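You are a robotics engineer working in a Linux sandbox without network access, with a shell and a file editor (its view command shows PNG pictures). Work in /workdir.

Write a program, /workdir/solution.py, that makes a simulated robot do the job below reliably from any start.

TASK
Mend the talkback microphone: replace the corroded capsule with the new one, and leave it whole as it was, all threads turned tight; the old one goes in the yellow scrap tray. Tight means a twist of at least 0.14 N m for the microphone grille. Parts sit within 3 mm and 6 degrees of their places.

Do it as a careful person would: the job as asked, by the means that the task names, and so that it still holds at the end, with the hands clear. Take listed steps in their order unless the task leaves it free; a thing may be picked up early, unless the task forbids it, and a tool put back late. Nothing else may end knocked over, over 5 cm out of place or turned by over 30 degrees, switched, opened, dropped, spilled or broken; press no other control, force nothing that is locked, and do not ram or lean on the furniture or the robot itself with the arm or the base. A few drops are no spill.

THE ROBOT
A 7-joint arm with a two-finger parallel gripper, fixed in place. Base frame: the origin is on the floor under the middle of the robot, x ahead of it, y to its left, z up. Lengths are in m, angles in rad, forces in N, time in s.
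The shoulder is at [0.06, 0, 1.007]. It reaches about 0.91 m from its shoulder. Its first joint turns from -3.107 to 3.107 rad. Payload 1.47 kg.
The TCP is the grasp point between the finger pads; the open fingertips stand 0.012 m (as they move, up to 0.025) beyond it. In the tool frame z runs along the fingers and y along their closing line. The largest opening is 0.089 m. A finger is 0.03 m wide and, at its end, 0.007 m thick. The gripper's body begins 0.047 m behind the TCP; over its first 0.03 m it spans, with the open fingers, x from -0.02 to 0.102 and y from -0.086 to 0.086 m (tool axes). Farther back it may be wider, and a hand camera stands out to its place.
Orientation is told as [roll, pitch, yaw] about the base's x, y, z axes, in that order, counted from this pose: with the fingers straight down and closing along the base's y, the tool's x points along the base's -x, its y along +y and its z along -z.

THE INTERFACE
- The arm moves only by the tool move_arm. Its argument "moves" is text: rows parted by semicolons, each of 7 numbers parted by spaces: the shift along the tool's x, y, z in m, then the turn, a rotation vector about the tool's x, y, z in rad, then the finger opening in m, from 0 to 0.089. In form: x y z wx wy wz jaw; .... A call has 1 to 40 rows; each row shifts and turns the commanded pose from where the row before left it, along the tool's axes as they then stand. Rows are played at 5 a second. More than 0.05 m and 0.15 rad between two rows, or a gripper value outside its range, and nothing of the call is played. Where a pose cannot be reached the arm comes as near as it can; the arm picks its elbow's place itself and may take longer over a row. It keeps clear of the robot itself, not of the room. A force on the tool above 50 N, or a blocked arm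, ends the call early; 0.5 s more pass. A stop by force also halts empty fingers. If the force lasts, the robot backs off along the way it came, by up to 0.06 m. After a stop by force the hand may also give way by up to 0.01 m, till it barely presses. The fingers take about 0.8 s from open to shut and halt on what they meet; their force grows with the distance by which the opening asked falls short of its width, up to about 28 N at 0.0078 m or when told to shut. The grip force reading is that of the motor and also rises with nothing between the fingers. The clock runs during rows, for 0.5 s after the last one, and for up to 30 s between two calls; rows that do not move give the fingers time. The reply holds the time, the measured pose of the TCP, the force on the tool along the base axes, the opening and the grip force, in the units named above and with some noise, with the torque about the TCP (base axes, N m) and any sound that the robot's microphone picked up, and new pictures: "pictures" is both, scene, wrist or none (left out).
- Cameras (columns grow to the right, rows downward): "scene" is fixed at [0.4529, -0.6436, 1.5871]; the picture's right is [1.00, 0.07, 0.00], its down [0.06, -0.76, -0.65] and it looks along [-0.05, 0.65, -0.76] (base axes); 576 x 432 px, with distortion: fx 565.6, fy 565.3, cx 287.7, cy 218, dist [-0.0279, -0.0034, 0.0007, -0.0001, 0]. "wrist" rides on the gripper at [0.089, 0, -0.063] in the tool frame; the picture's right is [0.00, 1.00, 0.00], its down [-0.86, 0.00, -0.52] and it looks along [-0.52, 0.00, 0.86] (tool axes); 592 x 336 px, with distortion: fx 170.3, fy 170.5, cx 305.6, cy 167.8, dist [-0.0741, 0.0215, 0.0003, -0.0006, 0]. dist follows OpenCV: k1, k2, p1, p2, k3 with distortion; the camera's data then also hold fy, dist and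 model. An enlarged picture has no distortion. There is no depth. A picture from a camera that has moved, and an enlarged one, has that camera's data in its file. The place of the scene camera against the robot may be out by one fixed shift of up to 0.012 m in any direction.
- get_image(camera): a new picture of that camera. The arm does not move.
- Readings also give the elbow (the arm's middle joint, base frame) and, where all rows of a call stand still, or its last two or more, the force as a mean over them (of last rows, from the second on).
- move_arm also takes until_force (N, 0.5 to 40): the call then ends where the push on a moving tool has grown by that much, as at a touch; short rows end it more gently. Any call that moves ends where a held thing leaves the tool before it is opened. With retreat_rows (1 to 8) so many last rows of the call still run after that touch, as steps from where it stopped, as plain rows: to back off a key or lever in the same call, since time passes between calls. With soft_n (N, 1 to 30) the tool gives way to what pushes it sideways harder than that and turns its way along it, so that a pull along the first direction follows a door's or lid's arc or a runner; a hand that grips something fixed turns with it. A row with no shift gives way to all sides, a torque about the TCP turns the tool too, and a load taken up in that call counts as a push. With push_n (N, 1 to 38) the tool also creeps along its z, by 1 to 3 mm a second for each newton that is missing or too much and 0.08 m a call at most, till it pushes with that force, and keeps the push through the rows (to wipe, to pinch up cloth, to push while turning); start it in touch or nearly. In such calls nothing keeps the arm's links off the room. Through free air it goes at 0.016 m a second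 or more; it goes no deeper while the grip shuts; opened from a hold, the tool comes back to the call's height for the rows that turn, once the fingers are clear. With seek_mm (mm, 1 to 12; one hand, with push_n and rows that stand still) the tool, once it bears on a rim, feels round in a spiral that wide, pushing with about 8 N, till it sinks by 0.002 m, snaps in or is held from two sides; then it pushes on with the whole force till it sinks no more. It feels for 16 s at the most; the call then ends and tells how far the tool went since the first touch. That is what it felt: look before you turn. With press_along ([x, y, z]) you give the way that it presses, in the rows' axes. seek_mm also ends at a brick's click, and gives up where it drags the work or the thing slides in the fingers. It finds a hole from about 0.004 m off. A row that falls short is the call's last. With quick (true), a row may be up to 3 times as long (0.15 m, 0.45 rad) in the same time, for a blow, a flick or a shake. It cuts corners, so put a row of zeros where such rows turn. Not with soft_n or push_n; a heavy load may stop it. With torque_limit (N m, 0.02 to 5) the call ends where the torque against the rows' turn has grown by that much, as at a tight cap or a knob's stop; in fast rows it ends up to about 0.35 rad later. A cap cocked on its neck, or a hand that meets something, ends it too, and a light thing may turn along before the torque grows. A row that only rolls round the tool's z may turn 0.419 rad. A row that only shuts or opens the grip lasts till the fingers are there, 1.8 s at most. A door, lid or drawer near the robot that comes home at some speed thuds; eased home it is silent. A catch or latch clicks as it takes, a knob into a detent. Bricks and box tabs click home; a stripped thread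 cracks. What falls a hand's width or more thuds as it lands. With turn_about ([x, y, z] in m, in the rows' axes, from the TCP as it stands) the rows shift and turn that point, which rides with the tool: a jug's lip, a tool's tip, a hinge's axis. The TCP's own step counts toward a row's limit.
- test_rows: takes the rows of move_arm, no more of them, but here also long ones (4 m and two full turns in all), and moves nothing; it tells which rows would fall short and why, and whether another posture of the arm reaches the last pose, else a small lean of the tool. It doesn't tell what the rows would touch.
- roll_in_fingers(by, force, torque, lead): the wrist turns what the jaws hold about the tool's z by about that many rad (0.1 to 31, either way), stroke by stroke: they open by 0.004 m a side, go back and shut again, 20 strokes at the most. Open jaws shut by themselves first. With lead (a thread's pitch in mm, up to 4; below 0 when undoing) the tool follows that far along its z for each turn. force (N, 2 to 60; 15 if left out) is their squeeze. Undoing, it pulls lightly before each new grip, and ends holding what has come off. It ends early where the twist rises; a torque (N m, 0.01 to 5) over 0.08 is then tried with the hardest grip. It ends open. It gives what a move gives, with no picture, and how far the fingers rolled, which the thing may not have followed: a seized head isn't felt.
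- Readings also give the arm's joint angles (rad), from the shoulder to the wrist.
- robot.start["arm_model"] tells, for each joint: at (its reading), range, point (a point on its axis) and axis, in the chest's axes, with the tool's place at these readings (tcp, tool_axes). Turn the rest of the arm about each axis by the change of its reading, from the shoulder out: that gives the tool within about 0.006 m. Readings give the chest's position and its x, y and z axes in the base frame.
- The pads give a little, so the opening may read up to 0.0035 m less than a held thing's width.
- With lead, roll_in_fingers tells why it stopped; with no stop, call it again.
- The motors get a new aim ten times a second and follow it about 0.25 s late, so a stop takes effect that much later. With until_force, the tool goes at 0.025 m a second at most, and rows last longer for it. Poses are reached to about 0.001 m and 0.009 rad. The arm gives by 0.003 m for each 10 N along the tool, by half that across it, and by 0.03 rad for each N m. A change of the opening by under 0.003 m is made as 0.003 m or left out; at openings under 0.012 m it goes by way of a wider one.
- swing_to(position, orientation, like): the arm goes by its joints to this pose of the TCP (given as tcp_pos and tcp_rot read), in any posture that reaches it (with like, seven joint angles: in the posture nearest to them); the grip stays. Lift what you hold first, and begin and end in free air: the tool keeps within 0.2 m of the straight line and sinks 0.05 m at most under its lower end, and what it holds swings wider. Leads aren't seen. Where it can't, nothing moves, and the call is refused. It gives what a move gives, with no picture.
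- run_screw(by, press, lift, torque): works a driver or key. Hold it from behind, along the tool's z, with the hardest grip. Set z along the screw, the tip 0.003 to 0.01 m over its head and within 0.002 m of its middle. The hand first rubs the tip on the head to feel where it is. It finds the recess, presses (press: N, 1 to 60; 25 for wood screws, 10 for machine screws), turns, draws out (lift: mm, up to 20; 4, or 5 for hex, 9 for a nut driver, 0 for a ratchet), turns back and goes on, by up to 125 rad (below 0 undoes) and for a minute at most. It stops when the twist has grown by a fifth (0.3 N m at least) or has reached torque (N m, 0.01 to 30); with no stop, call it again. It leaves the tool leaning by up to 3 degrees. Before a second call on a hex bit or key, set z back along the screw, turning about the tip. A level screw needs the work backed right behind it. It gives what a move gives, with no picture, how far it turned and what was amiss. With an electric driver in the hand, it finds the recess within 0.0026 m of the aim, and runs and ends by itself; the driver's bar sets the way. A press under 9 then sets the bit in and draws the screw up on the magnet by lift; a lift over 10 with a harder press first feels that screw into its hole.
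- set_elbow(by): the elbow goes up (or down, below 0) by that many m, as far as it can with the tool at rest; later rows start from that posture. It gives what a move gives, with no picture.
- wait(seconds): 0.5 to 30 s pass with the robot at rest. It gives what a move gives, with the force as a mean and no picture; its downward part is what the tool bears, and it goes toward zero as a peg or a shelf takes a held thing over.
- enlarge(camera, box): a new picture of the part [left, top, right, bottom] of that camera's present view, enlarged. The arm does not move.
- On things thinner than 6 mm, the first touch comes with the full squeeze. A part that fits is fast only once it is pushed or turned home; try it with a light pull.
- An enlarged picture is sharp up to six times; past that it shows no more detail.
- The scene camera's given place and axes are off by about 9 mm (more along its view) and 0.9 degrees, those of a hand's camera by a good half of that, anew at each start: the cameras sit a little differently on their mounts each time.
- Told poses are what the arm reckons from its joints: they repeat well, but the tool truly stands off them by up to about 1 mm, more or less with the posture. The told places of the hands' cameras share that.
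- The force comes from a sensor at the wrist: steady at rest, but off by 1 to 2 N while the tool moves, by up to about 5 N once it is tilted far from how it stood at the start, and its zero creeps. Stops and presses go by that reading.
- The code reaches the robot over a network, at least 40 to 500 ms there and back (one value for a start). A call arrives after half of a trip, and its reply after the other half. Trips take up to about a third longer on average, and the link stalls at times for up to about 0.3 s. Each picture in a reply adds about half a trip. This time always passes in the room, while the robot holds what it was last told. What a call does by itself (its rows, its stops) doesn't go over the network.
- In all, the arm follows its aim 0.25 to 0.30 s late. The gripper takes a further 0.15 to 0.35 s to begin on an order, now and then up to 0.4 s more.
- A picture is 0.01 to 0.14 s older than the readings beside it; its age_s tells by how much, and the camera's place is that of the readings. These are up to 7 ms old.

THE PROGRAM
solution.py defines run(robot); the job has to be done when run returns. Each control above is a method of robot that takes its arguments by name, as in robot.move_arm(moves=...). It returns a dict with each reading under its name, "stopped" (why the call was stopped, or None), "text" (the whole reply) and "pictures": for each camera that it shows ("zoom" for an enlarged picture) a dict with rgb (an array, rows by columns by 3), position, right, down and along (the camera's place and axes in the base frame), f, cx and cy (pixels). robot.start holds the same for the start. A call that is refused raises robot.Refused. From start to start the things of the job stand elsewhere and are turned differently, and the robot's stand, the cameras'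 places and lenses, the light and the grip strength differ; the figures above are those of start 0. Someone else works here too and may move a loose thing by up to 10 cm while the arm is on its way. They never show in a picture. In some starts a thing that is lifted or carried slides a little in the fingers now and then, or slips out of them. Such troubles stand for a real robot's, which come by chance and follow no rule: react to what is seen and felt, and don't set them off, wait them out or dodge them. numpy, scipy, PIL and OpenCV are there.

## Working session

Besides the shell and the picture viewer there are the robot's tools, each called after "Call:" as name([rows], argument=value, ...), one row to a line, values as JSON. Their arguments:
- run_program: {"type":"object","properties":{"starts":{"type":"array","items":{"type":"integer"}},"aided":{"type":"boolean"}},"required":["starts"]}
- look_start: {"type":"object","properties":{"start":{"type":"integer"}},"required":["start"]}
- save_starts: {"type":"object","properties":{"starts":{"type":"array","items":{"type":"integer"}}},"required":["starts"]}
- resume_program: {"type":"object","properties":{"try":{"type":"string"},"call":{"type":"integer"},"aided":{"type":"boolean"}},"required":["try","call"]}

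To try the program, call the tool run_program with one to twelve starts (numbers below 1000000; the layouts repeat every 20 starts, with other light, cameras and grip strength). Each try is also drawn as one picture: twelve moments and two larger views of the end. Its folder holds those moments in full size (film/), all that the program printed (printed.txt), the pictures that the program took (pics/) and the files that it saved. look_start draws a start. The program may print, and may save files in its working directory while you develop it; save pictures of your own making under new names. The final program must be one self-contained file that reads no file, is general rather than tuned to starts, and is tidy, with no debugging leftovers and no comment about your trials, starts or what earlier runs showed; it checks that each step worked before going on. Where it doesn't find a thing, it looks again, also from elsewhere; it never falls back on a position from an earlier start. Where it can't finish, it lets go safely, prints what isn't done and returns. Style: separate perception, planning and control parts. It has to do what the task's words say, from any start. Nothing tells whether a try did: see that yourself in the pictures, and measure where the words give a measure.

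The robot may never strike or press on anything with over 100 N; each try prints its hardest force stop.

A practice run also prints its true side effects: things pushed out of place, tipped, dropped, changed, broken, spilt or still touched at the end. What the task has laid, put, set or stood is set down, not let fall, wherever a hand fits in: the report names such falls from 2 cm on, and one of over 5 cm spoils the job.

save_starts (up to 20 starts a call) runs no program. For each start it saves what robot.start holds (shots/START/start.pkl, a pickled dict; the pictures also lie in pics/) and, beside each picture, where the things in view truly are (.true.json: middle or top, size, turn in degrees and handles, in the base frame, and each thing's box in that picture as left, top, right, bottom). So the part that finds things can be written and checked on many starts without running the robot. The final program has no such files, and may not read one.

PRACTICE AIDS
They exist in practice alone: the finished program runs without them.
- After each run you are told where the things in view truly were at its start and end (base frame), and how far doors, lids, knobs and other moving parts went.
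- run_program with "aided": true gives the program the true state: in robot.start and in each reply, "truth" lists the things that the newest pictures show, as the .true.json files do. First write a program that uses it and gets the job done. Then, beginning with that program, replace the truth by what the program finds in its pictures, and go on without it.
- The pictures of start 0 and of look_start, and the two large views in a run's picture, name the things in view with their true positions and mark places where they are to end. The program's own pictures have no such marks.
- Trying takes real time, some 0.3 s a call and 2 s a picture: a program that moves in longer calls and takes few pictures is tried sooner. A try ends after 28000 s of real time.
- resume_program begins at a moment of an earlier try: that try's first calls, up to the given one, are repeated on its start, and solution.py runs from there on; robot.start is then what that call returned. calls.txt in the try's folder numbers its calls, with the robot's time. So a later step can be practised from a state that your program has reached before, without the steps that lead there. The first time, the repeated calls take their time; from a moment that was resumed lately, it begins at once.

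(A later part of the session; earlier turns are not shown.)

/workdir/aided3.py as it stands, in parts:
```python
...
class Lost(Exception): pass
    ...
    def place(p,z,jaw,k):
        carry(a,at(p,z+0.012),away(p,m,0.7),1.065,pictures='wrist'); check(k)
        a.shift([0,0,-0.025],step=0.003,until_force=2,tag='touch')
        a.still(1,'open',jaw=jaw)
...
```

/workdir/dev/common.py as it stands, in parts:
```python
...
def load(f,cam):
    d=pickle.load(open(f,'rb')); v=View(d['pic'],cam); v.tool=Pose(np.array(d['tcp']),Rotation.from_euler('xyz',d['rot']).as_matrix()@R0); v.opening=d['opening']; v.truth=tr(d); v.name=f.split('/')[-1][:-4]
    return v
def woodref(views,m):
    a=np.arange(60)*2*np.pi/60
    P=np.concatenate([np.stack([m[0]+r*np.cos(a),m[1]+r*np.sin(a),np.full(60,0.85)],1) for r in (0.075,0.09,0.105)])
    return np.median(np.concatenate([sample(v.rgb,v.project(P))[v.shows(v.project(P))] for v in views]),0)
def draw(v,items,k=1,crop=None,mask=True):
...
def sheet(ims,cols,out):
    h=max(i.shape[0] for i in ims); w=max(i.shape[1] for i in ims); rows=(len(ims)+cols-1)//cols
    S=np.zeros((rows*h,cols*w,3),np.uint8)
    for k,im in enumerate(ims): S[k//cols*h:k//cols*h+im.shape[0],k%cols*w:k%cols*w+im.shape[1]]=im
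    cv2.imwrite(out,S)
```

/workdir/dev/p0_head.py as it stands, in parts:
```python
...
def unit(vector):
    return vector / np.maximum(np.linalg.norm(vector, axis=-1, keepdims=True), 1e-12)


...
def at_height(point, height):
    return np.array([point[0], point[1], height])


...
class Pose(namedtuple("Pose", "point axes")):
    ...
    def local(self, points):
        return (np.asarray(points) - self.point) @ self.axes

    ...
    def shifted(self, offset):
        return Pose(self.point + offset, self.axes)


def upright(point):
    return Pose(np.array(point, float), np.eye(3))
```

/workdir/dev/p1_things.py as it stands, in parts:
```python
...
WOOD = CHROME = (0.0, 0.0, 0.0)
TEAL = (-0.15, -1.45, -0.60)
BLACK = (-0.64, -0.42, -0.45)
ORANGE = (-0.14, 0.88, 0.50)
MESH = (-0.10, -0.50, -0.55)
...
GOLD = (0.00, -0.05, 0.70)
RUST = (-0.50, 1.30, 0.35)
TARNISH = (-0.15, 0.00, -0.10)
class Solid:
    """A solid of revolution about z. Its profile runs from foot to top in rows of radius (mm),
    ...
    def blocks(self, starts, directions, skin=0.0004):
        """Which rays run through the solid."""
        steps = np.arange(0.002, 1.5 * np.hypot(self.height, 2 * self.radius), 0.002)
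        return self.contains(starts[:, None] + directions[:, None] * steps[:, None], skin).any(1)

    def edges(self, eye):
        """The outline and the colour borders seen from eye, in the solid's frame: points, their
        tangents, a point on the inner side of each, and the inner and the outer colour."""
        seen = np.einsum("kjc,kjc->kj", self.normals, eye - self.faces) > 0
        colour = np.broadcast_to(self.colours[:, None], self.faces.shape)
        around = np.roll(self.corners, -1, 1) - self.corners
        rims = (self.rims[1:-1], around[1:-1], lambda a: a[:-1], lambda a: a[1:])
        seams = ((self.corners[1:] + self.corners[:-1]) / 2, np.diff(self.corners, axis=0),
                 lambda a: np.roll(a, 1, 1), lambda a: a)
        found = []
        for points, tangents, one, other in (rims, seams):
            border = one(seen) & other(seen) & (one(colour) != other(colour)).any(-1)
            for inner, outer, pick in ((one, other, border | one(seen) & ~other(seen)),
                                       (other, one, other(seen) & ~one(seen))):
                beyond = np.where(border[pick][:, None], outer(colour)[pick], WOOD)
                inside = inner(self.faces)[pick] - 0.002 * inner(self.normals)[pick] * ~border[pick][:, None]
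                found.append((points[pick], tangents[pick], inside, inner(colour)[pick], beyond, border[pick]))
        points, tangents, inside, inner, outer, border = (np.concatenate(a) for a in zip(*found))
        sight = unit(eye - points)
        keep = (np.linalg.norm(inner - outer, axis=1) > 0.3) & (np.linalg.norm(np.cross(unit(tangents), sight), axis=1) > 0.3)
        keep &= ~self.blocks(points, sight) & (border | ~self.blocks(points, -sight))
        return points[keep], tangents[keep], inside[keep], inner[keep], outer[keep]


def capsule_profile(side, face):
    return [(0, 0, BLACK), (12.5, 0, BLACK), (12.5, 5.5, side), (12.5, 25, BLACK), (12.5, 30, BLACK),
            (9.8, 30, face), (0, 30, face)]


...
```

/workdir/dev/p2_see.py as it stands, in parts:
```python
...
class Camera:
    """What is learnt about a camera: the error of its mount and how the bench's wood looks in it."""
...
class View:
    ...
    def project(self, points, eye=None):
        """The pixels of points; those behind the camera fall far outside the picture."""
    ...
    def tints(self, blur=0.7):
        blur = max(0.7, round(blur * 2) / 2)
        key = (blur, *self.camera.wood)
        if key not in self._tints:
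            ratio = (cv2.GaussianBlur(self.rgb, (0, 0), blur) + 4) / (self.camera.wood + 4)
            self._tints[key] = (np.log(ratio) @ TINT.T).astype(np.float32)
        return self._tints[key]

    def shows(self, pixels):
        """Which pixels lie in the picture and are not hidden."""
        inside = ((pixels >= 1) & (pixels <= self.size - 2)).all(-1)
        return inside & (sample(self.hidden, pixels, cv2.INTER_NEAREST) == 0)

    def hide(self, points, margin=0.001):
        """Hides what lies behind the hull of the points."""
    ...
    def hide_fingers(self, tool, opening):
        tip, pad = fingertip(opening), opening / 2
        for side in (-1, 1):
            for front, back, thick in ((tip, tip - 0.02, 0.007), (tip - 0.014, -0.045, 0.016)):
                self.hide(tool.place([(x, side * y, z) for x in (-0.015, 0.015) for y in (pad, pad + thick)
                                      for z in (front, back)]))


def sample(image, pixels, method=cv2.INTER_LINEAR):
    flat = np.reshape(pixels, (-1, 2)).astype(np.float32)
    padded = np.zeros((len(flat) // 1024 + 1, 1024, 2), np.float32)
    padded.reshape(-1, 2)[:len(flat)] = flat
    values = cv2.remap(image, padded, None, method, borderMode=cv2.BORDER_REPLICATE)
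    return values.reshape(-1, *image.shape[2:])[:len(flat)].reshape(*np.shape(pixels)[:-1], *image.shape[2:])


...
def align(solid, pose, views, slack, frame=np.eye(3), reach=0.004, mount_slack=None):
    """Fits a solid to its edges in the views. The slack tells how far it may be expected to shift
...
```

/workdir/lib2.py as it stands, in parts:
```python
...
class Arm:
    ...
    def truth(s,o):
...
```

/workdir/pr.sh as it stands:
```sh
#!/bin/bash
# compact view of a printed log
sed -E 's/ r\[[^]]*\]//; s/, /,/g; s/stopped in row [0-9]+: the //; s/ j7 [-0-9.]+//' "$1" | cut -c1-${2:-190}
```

View /workdir/tmp/s1.png

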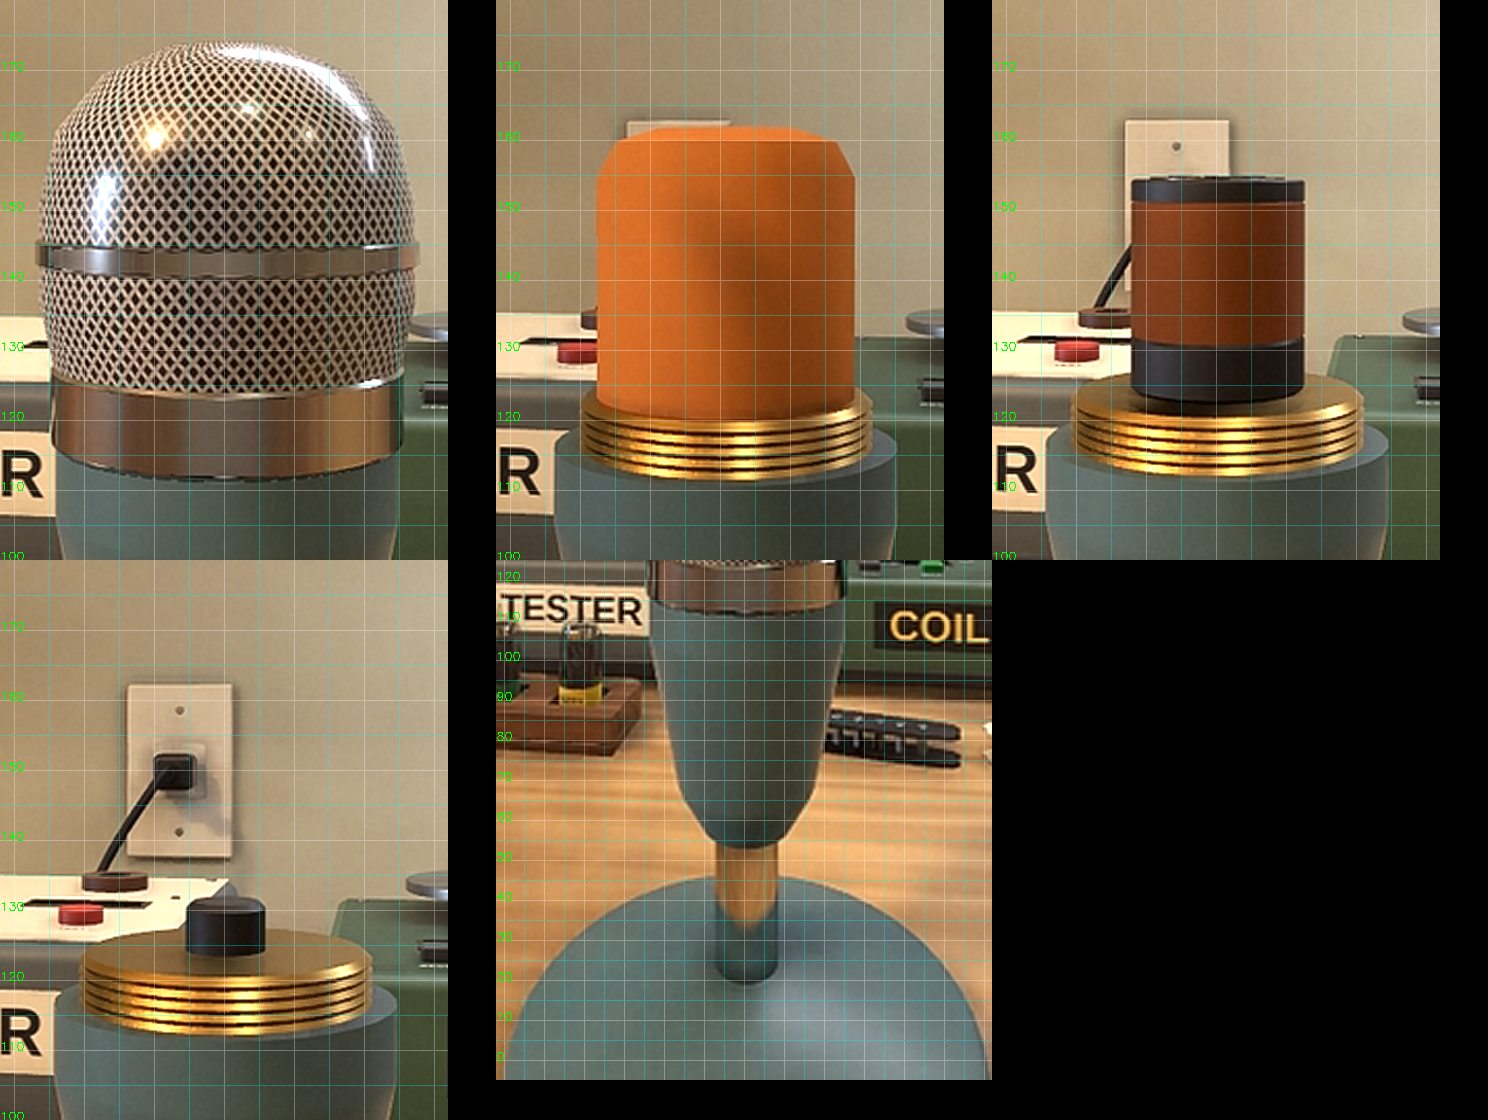

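```bash
cd /workdir; python - <<'EOF'
import re,glob
for f in sorted(glob.glob('runs/016_*/log.txt')):
    L=open(f).read().split('\n'); print('==',f)
    def g(l):
        m=re.match(r'(\S+)\s+t\S+ p\[(.*?)\] r\[(.*?)\] F\[(.*?)\] T\[(.*?)\] o(\S+) g(\S+) j7 (\S+)',l)
        if m: return dict(tag=m[1],p=eval(m[2]),r=eval(m[3]),F=eval(m[4]),T=eval(m[5]),o=float(m[6]),g=float(m[7]),j=float(m[8]),l=l)
    R=[r for r in map(g,L) if r]
    print(' undo',[(r['p'][2],r['T'][2]) for r in R if r['tag']=='undo'])
    print(' pull',[(r['F'][2],'pop'*('pop' in r['l'])) if 'pop' in r['l'] else r['F'][2] for r in R if r['tag'] in('pull','twist')])
    print(' seek',[(r['tag'],r['p'][2],r['F'][2],'snap'*('snap' in r['l'])) for r in R if r['tag'].startswith(('seek','push','more'))])
    print(' touch',[(r['p'][2],r['o']) for r in R if r['tag']=='touch'])
    print(' screw',[(r['p'][2],r['j'],r['T'][2]) for r in R if r['tag']=='screw'],'tight',[r['T'][2] for r in R if r['tag']=='tight'])
EOF
```

```text
== runs/016_start150/log.txt
 undo [(0.9979, 0.0), (0.9996, 0.02), (1.0007, 0.02), (1.0009, 0.01)]
 pull [-6.8, -0.4, -5.9, (-2.9, 'pop')]
 seek [('seek', 1.0045, 7.6, ''), ('push', 1.0042, 12.7, ''), ('push20', 1.0297, 16.4, ''), ('push26', 1.0293, 24.6, 'snap')]
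 touch [(0.8783, 0.0533), (0.8893, 0.0363), (0.8801, 0.0248), (1.0309, 0.0), (1.0142, 0.0363), (1.0029, 0.0525)]
 screw [(1.0014, 2.23, 0.03), (0.9987, 2.63, 0.01), (0.9967, 2.65, 0.03), (0.9944, 0.07, -0.12)] tight [0.14, 0.17, 0.19, 0.23, 0.56]
== runs/016_start153/log.txt
 undo [(0.9975, -0.03), (0.9986, 0.01), (0.9998, 0.01), (1.0006, -0.01)]
 pull [-6.5, -0.5, -6.2, -11.7, (-0.4, 'pop')]
 seek [('seek', 1.0047, 7.0, ''), ('push', 1.0043, 12.7, ''), ('push20', 1.03, 16.7, ''), ('push26', 1.0289, 24.9, 'snap')]
 touch [(0.8779, 0.0532), (0.8898, 0.036), (0.8987, 0.0248), (1.0305, 0.0), (1.0147, 0.0356), (1.0008, 0.0532)]
 screw [(0.9995, 2.86, 0.02), (0.9962, 2.6, 0.02), (0.9929, 2.59, 0.02), (0.9905, 0.17, -0.14)] tight [0.14, 0.21, 0.23, 0.23, 0.44]
== runs/016_start167/log.txt
 undo [(0.9983, -0.03), (0.9986, 0.01), (0.9992, 0.01), (0.9996, 0.01)]
 pull [-5.7, 0.1, -5.5, -13.6, (0.2, 'pop')]
 seek [('seek', 1.0061, 7.1, ''), ('push', 1.0054, 12.6, ''), ('push20', 1.03, 16.2, ''), ('push26', 1.0291, 24.5, 'snap')]
 touch [(0.8768, 0.0536), (0.8908, 0.0368), (0.8813, 0.0248), (1.0308, 0.0), (1.0154, 0.0368), (1.0006, 0.0524)]
 screw [(0.9994, 2.56, 0.03), (0.9979, 2.6, 0.04), (0.9953, 2.6, 0.04), (0.9942, -0.01, -0.1)] tight [0.16, 0.21, 0.23, 0.22, 0.52]
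== runs/016_start171/log.txt
 undo [(0.9972, -0.03), (0.9984, 0.01), (0.9997, -0.01), (1.0005, 0.0)]
 pull [-6.0, -0.3, -6.3, -11.9, (0.1, 'pop')]
 seek [('seek', 1.0055, 7.0, ''), ('push', 1.0031, 13.3, 'snap'), ('push20', 1.0291, 17.3, ''), ('push26', 1.0291, 25.2, ''), ('push32', 1.029, 31.2, ''), ('push38', 1.029, 37.4, ''), ('more', 1.0291, 39.9, ''), ('more', 1.0291, 44.0, ''), ('more', 1.0291, 48.2, '')]
 touch [(0.8776, 0.0528), (0.8905, 0.0317), (0.8809, 0.025), (1.0295, 0.0), (1.0144, 0.0355), (1.0013, 0.0528)]
 screw [(1.0001, 2.05, 0.04), (0.9989, 2.48, 0.04), (0.996, 2.59, 0.03), (0.9939, 0.45, -0.11)] tight [0.18, 0.23, 0.22, 0.47]
== runs/016_start172/log.txt
 undo [(0.997, -0.02), (0.9983, -0.02), (0.9992, 0.01), (0.9999, 0.0)]
 pull [-6.0, -0.3, -5.8, -10.7, (-0.2, 'pop')]
 seek [('seek', 1.0049, 6.6, ''), ('push', 1.0038, 13.2, ''), ('push20', 1.0303, 17.1, ''), ('push26', 1.0301, 25.2, ''), ('push32', 1.0294, 30.8, 'snap')]
 touch [(0.877, 0.0544), (0.8906, 0.0364), (0.8807, 0.0248), (1.0308, 0.0), (1.0139, 0.0364), (1.001, 0.0544)]
 screw [(0.9997, 1.95, 0.02), (0.9975, 2.53, 0.03), (0.9954, 2.59, 0.03), (0.9936, 0.18, -0.06)] tight [0.16, 0.2, 0.23, 0.22, 0.43]
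== runs/016_start174/log.txt
 undo [(0.9983, 0.01), (0.9989, 0.01), (0.9998, 0.01), (0.9999, 0.01)]
 pull [-6.9, -0.6, -4.9, -13.4, (-0.6, 'pop')]
 seek [('seek', 1.0052, 6.5, ''), ('push', 1.0043, 13.0, ''), ('push20', 1.0301, 16.8, ''), ('push26', 1.03, 24.8, ''), ('push32', 1.0287, 31.0, 'snap')]
 touch [(0.8771, 0.0542), (0.8905, 0.0312), (0.8818, 0.025), (1.0307, 0.0), (1.0144, 0.0367), (1.0009, 0.0542)]
 screw [(0.9994, 2.85, 0.04), (0.9963, 2.62, 0.03), (0.9926, 2.62, 0.04), (0.9901, 0.16, -0.13)] tight [0.15, 0.23, 0.23, 0.24, 0.51]
== runs/016_start176/log.txt
 undo [(0.9971, 0.02), (0.9982, -0.03), (0.999, 0.02), (0.9997, -0.01)]
 pull [-5.9, -0.8, -6.6, (-4.2, 'pop')]
 seek [('seek', 1.0045, 5.8, ''), ('push', 1.0042, 12.0, ''), ('push20', 1.0299, 15.7, ''), ('push26', 1.029, 24.4, 'snap')]
 touch [(0.8768, 0.0534), (0.8905, 0.0355), (0.881, 0.025), (1.0307, 0.0), (1.0145, 0.0355), (1.0005, 0.0534)]
 screw [(0.9993, 2.5, 0.03), (0.9943, 2.6, 0.02), (0.9902, 2.61, 0.03), (0.9878, 0.25, -0.11)] tight [0.13, 0.17, 0.19, 0.22, 0.44]
== runs/016_start179/log.txt
 undo [(0.9974, 0.02), (0.9979, -0.03), (0.9986, 0.02), (0.9992, 0.0)]
 pull [-4.3, -0.1, -5.5, -10.3, -13.1, (-0.6, 'pop')]
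 seek [('seek', 1.0053, 5.9, ''), ('push', 1.0052, 12.7, ''), ('push20', 1.0299, 16.6, ''), ('push26', 1.0298, 24.9, ''), ('push32', 1.0288, 30.8, 'snap')]
 touch [(0.8766, 0.0541), (0.8909, 0.036), (0.8813, 0.0244), (1.0305, 0.0), (1.0458, 0.0356), (1.0528, 0.0545)]
 screw [(1.0047, 2.65, 0.03), (1.0009, 2.59, 0.03), (0.997, 2.6, 0.04), (0.9934, 2.6, 0.03), (0.9908, -0.06, -0.09)] tight [0.17, 0.2, 0.22, 0.21, 0.54]
```

```bash
cd /workdir; ./pr.sh runs/016_start179/log.txt 230 | awk '/^FJ/{f=1} f{print; n++} n>50{exit}' | sed -E 's/ T\[[^]]*\]//; s/force on the tool changed by as much as was asked; the commanded p[a-z]*/touch/' | sed -n '6,22p;34,46p'; ./pr.sh runs/016_start171/log.txt 200 | sed -E 's/ T\[[^]]*\]//' | grep -B8 -A3 "HELD foam" | head -12
```

```text
  zoom 
go      t253.4 p[0.2669,-0.3487,0.8899] F[0.2,0.0,-0.1] o0.0548 g0.0  
go+     t254.6 p[0.2673,-0.3488,0.8898] F[0.2,-0.2,-0.1] o0.0548 g0.0  
grip    t256.5 p[0.2672,-0.3487,0.8899] F[0.2,-0.2,-0.0] o0.0353 g0.6  
wait    t258.1 p[0.2672,-0.3488,0.8899] F[0.2,-0.2,-0.0] o0.0353 g1.0  
up      t260.7 p[0.2677,-0.3485,1.066] F[-0.1,0.3,0.0] o0.0353 g1.6   |foam [0.267,-0.348,1.044] y-139 t0
carry   t264.3 p[0.4504,-0.1652,1.0649] F[0.5,0.3,-0.1] o0.0353 g0.9   |foam [0.45,-0.165,1.042] y-41 t0
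go      t265.4 p[0.4507,-0.1659,1.0653] F[-0.3,0.1,0.2] o0.0353 g1.3   |foam [0.45,-0.166,1.043] y-41 t0
  zoom  |foam [0.45,-0.166,1.042] y-41 t0
   HELD foam [-0.0007  0.0001  0.0233] (-41.0,0)
go      t267.1 p[0.4512,-0.1659,1.0497] F[0.7,-0.2,0.0] o0.0353 g1.4   |foam [0.451,-0.166,1.027] y-41 t0
go+     t268.3 p[0.452,-0.1659,1.0499] F[0.3,0.0,-0.1] o0.0353 g1.4   |foam [0.452,-0.166,1.027] y-41 t0
touch   t269.9 p[0.4521,-0.1658,1.0458] F[0.7,-0.1,-0.2] o0.0356 g1.5 ['touch']  |foam [0.454,-0.166,1.025] y-42 t6
open    t271.3 p[0.4521,-0.1657,1.046] F[0.7,-0.1,-0.2] o0.0551 g0.0   |foam [0.457,-0.166,1.016] y-47 t23
go      t272.3 p[0.4495,-0.1652,1.0598] F[0.4,0.0,-0.3] o0.0551 g0.0  
  zoom 
  snap 
carry   t299.5 p[0.4508,-0.1663,1.0646] F[0.4,-0.2,-0.2] o0.0545 g27.7   |foam [0.457,-0.165,1.016] y-47 t22 |gri [0.45,-0.167,1.064] y-82 t0
go      t300.5 p[0.4495,-0.165,1.0645] F[0.8,0.1,-1.0] o0.0545 g27.7   |gri [0.449,-0.165,1.064] y-82 t0
  zoom  |gri [0.449,-0.165,1.065] y-82 t0
   HELD gri [ 0.0003 -0.0004 -0.0005] (-82.0,0)
go      t302.2 p[0.452,-0.1643,1.0578] F[1.6,1.7,10.0] o0.0545 g27.6   |foam [0.457,-0.165,1.015] y-48 t23 |gri [0.452,-0.164,1.058] y-81 t2
go+     t303.4 p[0.4513,-0.1638,1.0549] F[3.3,4.1,17.3] o0.0548 g27.5   |foam [0.457,-0.165,1.015] y-48 t22 |gri [0.45,-0.164,1.056] y-80 t6
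touch   t304.5 p[0.451,-0.1632,1.0528] F[0.6,-0.3,-0.4] o0.0545 g28.5 ['touch']  |foam [0.455,-0.166,1.015] y-47 t19 |gri [0.45,-0.163,1.054] y-79 t9
screw   t313.9 p[0.4511,-0.1655,1.0047] F[-0.2,-1.7,3.2] o0.0545 g28.0   |foam [0.451,-0.165,0.994] y-132 t0 |gri [0.45,-0.166,1.006] y-23 t8
open    t315.7 p[0.4509,-0.1654,1.0046] F[0.3,-0.3,-0.0] o0.0660 g0.0   |foam [0.45,-0.165,0.994] y-143 t0 |gri [0.45,-0.165,1.001] y-15 t0
spin    t319.4 p[0.4515,-0.1654,1.0021] F[0.4,-0.3,-0.3] o0.0660 g0.0  
grip    t321.7 p[0.451,-0.166,1.0025] F[0.6,-1.1,-0.1] o0.0545 g27.4  
screw   t330.2 p[0.4511,-0.1652,1.0009] F[4.0,-0.8,3.2] o0.0545 g28.0   |gri [0.45,-0.165,1.0] y41 t0
open    t332.0 p[0.4511,-0.1653,1.001] F[0.6,-0.2,-0.2] o0.0660 g0.0  
go      t121.9 p[0.4835,-0.2108,1.0151] F[-0.1,0.1,0.3] o0.0547 g0.1  
go+     t122.9 p[0.4836,-0.2108,1.0144] F[-0.3,0.3,0.4] o0.0547 g0.1  
grip    t124.5 p[0.4836,-0.2109,1.0144] F[-0.4,0.2,0.5] o0.0365 g14.3   |foam [0.483,-0.211,0.994] y-114 t0
shift   t126.1 p[0.4832,-0.2106,1.0598] F[-0.2,0.0,-0.1] o0.0355 g12.3   |foam [0.483,-0.21,1.039] y-114 t0
  zoom  |old [0.484,-0.211,0.99] y-114 t0
up      t127.0 p[0.4842,-0.2105,1.0644] F[-0.3,0.0,0.3] o0.0314 g1.2   |foam [0.484,-0.21,1.042] y-111 t0
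carry   t130.2 p[0.2157,-0.4799,1.0657] F[-0.2,0.0,0.4] o0.0317 g1.9   |foam [0.216,-0.48,1.044] y-114 t0
go      t132.0 p[0.2152,-0.479,0.902] F[-0.3,-0.1,0.4] o0.0317 g2.1   |foam [0.216,-0.479,0.88] y-114 t1
   HELD foam [-0.0001 -0.0007  0.022 ] (-114.0,1)
touch   t133.9 p[0.2149,-0.4796,0.8905] F[-0.3,0.1,0.2] o0.0317 g1.6 ['force on the tool changed by as much as was asked; the commanded pos']  |foam [0.215,-0.479,0.87] y-113 t0
open    t135.5 p[0.2149,-0.4797,0.8906] F[-0.3,0.1,0.3] o0.0550 g0.1   |foam [0.215,-0.479,0.869] y-112 t0
up      t137.9 p[0.2149,-0.4794,1.0697] F[-0.4,0.1,0.0] o0.0550 g0.1  
```

```bash
cd /workdir; python - <<'EOF'
s=open('dev/p1_things.py').read()
i=s.index('def capsule_profile')
s=s[:i]+'''def capsule(side, face):
    return Solid([(0, 0, BLACK), (12.4, 0, BLACK), (12.4, 8, side), (12.4, 27, BLACK), (12.4, 30, BLACK),
                  (9.8, 30, face), (0, 30, face)])


NEW, OLD = capsule(CHROME, GOLD), capsule(RUST, TARNISH)
LINER = Solid([(0, 0, BLACK), (14, 0, ORANGE), (18.4, 0, ORANGE), (18.4, 31, ORANGE), (16, 36.3, ORANGE),
               (8, 38, ORANGE), (0, 38, ORANGE)])
GRILLE = Solid([(0, 0, MESH), (21, 0, CHROME), (25, 0, CHROME), (25, 11, MESH), (26.4, 21, MESH),
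                (26.7, 24.7, CHROME), (27.2, 24.7, CHROME), (27.2, 29.2, CHROME), (26.6, 29.2, MESH),
                (26.3, 34, MESH), (24.2, 44.5, MESH), (17, 53, MESH), (8, 56.2, MESH), (0, 57, MESH)])

BODY = [(0, 0, TEAL), (58, 0, TEAL), (58, 6, TEAL), (52, 11, TEAL), (7.5, 24, CHROME), (7.5, 59, TEAL),
        (10, 59, TEAL), (17, 73, TEAL), (24.2, 108, TEAL), (24.2, 118, TEAL)]
THREAD = [(20.8, 118, BRASS), (20.8, 125, BRASS)]
PEG = [(5.6, 125, BLACK), (5.6, 131, BLACK), (4.5, 132, BLACK), (0, 132, BLACK)]
SHOULDER, DECK = 0.118, 0.125


def topped(below, part, height):
    """The microphone with a part on it."""
    side = [row for row in part.profile if row[1] > 0 or row[0] == max(r for r, z, _ in part.profile if z == 0)]
    return Solid(below + [(r, z + 1000 * height, colour) for r, z, colour in side])


BARE = Solid(BODY + THREAD + PEG)
WITH_OLD, WITH_NEW, WITH_LINER = (topped(BODY + THREAD, part, DECK) for part in (OLD, NEW, LINER))
WHOLE = topped(BODY, GRILLE, SHOULDER)

'''
s=s.replace("RUST = (","BRASS = (-0.10, 0.25, 0.70)\nRUST = (")
open('dev/p1_things.py','w').write(s)
EOF
cat >> dev/common.py <<'EOF'
def calib(run):
    cam=Camera()
    sv=[load(f,cam) for f in sorted(glob.glob(run+'/*survey.pkl'))]; zs=[load(f,cam) for f in sorted(glob.glob(run+'/*_mic.pkl'))]
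    m=sv[0].truth['mic']; cam.wood=woodref(sv,m)
    f=align(WHOLE,upright(at_height(m,0.85)),zs,[0.01,0.01,0,0,0,0],reach=0.008,mount_slack=[0.005]*3+[0.01]*3)
    for v in zs+sv: v.hide_fingers(v.tool,v.opening)
    return cam,f,sv,zs
def hull(solid,pose): return pose.place(solid.corners[:,::6])
EOF
cat > dev/t3.py <<'EOF'
from common import *
import collections
E=collections.defaultdict(list); ims=[]; COL=collections.defaultdict(list)
names={WOOD:'wood',TEAL:'teal',BLACK:'black',ORANGE:'orange',MESH:'mesh',GOLD:'gold',BRASS:'brass',RUST:'rust',TARNISH:'tarn'}
def colours(tag,s,p,v):
    eye=p.local(v.eye.point); seen=np.einsum('kjc,kjc->kj',s.normals,unit(eye-s.faces))>0.3
    P=s.faces[seen]; C=np.broadcast_to(s.colours[:,None],s.faces.shape)[seen]; ok=~s.blocks(P,unit(eye-P)); px=v.project(p.place(P)); ok&=v.shows(px)
    t=sample(v.tints(2),px)
    for c,n in names.items():
        k=ok&(C==c).all(1)
        if k.sum()>10: COL[n,tag].append(np.median(t[k],0))
for run in sorted(glob.glob('runs/01[46]_*')):
    cam,f,sv,zs=calib(run); mic=f.pose
    E['calib'].append([*(mic.point-sv[0].truth['mic'])[:2]*1000,*cam.mount.point*1000,f.match]); colours('whole',WHOLE,mic,zs[0])
    for fn in sorted(glob.glob(run+'/*.pkl')):
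        v=load(fn,cam); n=v.name[4:]
        if v.size[0]!=592 or v.lens.any() or n in('mic','lost') or n.startswith('side'): continue
        v.hide_fingers(v.tool,v.opening); T=v.truth; k=n.replace('held','')
        if k not in T: continue
        S={'gri':GRILLE,'foam':LINER,'old':OLD,'new':NEW}[k]; foot=T[k]-UP*S.height/2; items=[]
        if n.startswith('held'):
            g=align(S,upright(foot+[0,0,0.003]),[v],[0.001,0.0005,0.01,0,0.01,0],v.tool.axes,reach=0.006); items.append((S,g.pose))
            E[n].append([*((g.pose.point-foot)@v.tool.axes)*1000,np.degrees(g.pose.lean),g.match,g.edges]); colours('held'+k,S,g.pose,v)
            v.hide(hull(S,g.pose)); M={'gri':WITH_LINER,'foam':WITH_NEW if int(v.name[:3])>(19 if 'sideall' not in str(os.listdir(run)) and '014' in run else 24) else WITH_OLD,'old':BARE,'new':BARE}[k]
            g=align(M,mic,[v],[0.003,0.003,0,0,0,0]); items.append((M,g.pose)); E['under'+k].append([*((g.pose.point-mic.point)@v.tool.axes)*1000,0,g.match,g.edges])
        elif T[k][2]>0.95:
            M={'foam':WITH_LINER,'old':WITH_OLD,'new':WITH_NEW}[k]
            g=align(M,mic,[v],[0.003,0.003,0,0,0,0]); items.append((M,g.pose)); E['mic+'+k].append([*((g.pose.point-mic.point)@v.tool.axes)*1000,0,g.match,g.edges]); colours('mic+'+k,M,g.pose,v)
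            h=align(S,g.pose.shifted(UP*DECK),[v],[0.001,0.001,0.005,0.02,0.02,0]); E['seat '+k].append([*((h.pose.point-g.pose.point-UP*DECK)@v.tool.axes)*1000,np.degrees(h.pose.lean),h.match,h.edges])
        else:
            foot[2]=0.85; g=align(S,upright(foot),[v],[0.005,0.005,0,0,0,0]); items.append((S,g.pose)); E['bench '+k].append([*((g.pose.point-foot)@v.tool.axes)*1000,0,g.match,g.edges]); colours('bench'+k,S,g.pose,v)
        if run.endswith(sys.argv[1]): ims.append(draw(v,items,1,(130,0,460,336)))
np.set_printoptions(precision=2)
for k,e in sorted(E.items()): e=np.array(e); print('%-10s n%2d med'%(k,len(e)),np.median(e,0),'sd',e.std(0),'minmatch %.2f'%e[:,-2+(k=='calib')].min())
for k,e in sorted(COL.items()): e=np.array(e); print(k,np.median(e,0),e.std(0))
sheet(ims,5,'tmp/s1.png')
EOF
time python dev/t3.py 171
```

```text
bench foam n12 med [ -0.08  -0.15  -0.     0.     1.   104.  ] sd [0.77 0.57 0.   0.   0.   0.  ] minmatch 1.00
bench gri  n12 med [  0.05  -0.    -0.     0.     0.87 133.  ] sd [1.04 0.68 0.   0.   0.07 4.05] minmatch 0.70
bench new  n17 med [ -0.08  -0.22  -0.     0.     0.77 222.  ] sd [0.93 0.86 0.   0.   0.18 9.05] minmatch 0.04
calib      n14 med [0.22 0.31 2.23 2.76 2.24 0.62] sd [0.88 0.59 3.94 2.8  3.11 0.03] minmatch 0.55
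heldfoam   n26 med [-0.05 -0.    0.41  0.01  0.69 62.  ] sd [ 0.16  0.11  1.37  0.01  0.17 12.14] minmatch 0.38
heldgri    n26 med [-0.02  0.02  0.28  0.03  0.79 48.  ] sd [0.08 0.07 1.08 0.02 0.09 3.2 ] minmatch 0.55
heldnew    n13 med [ 0.   -0.01 -0.7   0.01  0.69 87.  ] sd [ 0.08  0.13  1.23  0.02  0.22 26.03] minmatch 0.00
heldold    n14 med [ -0.12   0.08  -0.     0.03   0.75 119.  ] sd [ 0.15  0.18  1.2   0.04  0.18 37.96] minmatch 0.15
mic+foam   n26 med [  0.06   0.09   0.     0.     0.65 198.  ] sd [ 0.4   0.33  0.    0.    0.08 12.19] minmatch 0.37
mic+new    n12 med [ -0.38  -0.05   0.01   0.     0.77 288.5 ] sd [ 0.38  0.21  0.01  0.    0.04 32.08] minmatch 0.69
mic+old    n14 med [ -0.71   0.14   0.     0.     0.78 314.  ] sd [ 0.35  0.29  0.    0.    0.04 14.84] minmatch 0.68
seat foam  n26 med [ -0.12   0.05   0.5    0.11   0.72 104.  ] sd [0.19 0.18 0.53 0.08 0.1  0.  ] minmatch 0.33
seat new   n12 med [ -0.22   0.1   -0.21   0.32   0.91 182.  ] sd [ 0.09  0.14  0.26  0.12  0.04 19.39] minmatch 0.80
seat old   n14 med [ -0.09  -0.03   0.5    0.44   0.91 238.  ] sd [0.22 0.04 0.38 0.14 0.03 0.9 ] minmatch 0.80
underfoam  n26 med [ -0.42  -0.08   0.     0.     0.76 175.5 ] sd [ 0.35  0.21  0.    0.    0.1  29.12] minmatch 0.53
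undergri   n26 med [ -0.05  -0.03  -0.     0.     0.61 121.  ] sd [ 0.27  0.21  0.    0.    0.07 18.37] minmatch 0.44
undernew   n13 med [ -0.32   0.01   0.     0.     0.74 133.  ] sd [0.34 0.17 0.   0.   0.03 9.47] minmatch 0.70
underold   n14 med [ -0.3   -0.01   0.     0.     0.78 125.  ] sd [ 0.34  0.21  0.    0.    0.1  17.46] minmatch 0.60
('black', 'benchnew') [-0.48 -0.17 -0.09] [0.1  0.13 0.11]
('black', 'heldnew') [-0.85 -0.09 -0.13] [0.1  0.13 0.13]
('black', 'heldold') [-0.85 -0.03 -0.14] [0.18 0.11 0.09]
('black', 'mic+new') [-0.55 -0.24 -0.19] [0.04 0.06 0.07]
('black', 'mic+old') [-0.47 -0.27 -0.26] [0.09 0.05 0.04]
('brass', 'mic+foam') [-0.36  0.22  0.67] [0.07 0.09 0.08]
('brass', 'mic+new') [-0.19  0.16  0.71] [0.12 0.06 0.07]
('brass', 'mic+old') [-0.21  0.31  0.85] [0.09 0.12 0.1 ]
('gold', 'benchnew') [-0.12  0.04  0.73] [0.14 0.14 0.18]
('gold', 'heldnew') [-0.31  0.07  0.7 ] [0.31 0.38 0.48]
('gold', 'mic+new') [-0.17  0.04  0.78] [0.17 0.13 0.09]
('mesh', 'benchgri') [-0.14 -0.62 -0.51] [0.06 0.04 0.04]
('mesh', 'heldgri') [-0.15 -0.43 -0.34] [0.07 0.09 0.08]
('mesh', 'whole') [-0.11 -0.57 -0.47] [0.05 0.03 0.03]
('orange', 'benchfoam') [-0.15  0.86  0.57] [0.04 0.03 0.03]
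('orange', 'heldfoam') [-0.36  0.92  0.55] [0.11 0.07 0.09]
('orange', 'mic+foam') [-0.21  0.92  0.6 ] [0.06 0.04 0.05]
('rust', 'heldold') [-0.82  1.45  0.82] [0.22 0.37 0.21]
('rust', 'mic+old') [-0.65  1.32  0.81] [0.06 0.06 0.08]
('tarn', 'heldold') [-0.61 -0.06 -0.06] [0.38 0.21 0.14]
('tarn', 'mic+old') [-0.16  0.08  0.05] [0.2 0.1 0.1]
('teal', 'mic+foam') [-0.19 -1.24 -0.53] [0.04 0.05 0.04]
('teal', 'mic+new') [-0.19 -1.21 -0.5 ] [0.04 0.06 0.04]
('teal', 'mic+old') [-0.19 -1.25 -0.51] [0.05 0.05 0.03]
('teal', 'whole') [-0.17 -1.21 -0.52] [0.05 0.04 0.02]
('wood', 'benchgri') [-0.2  -0.03  0.01] [0.05 0.05 0.04]
('wood', 'benchnew') [-0.19  0.07  0.1 ] [0.06 0.07 0.06]
('wood', 'heldgri') [-0.25  0.17  0.25] [0.06 0.05 0.04]
('wood', 'heldnew') [-0.29  0.02  0.06] [0.05 0.07 0.09]
('wood', 'mic+foam') [-0.38 -1.53 -0.57] [0.08 0.11 0.04]
('wood', 'mic+new') [-0.22  0.06  0.13] [0.04 0.05 0.07]
('wood', 'mic+old') [-0.36 -1.43 -0.58] [0.08 0.08 0.04]
('wood', 'whole') [-0.22 -0.15 -0.09] [0.05 0.06 0.04]
real	0m16.707s
user	0m16.386s
sys	0m0.327s
```

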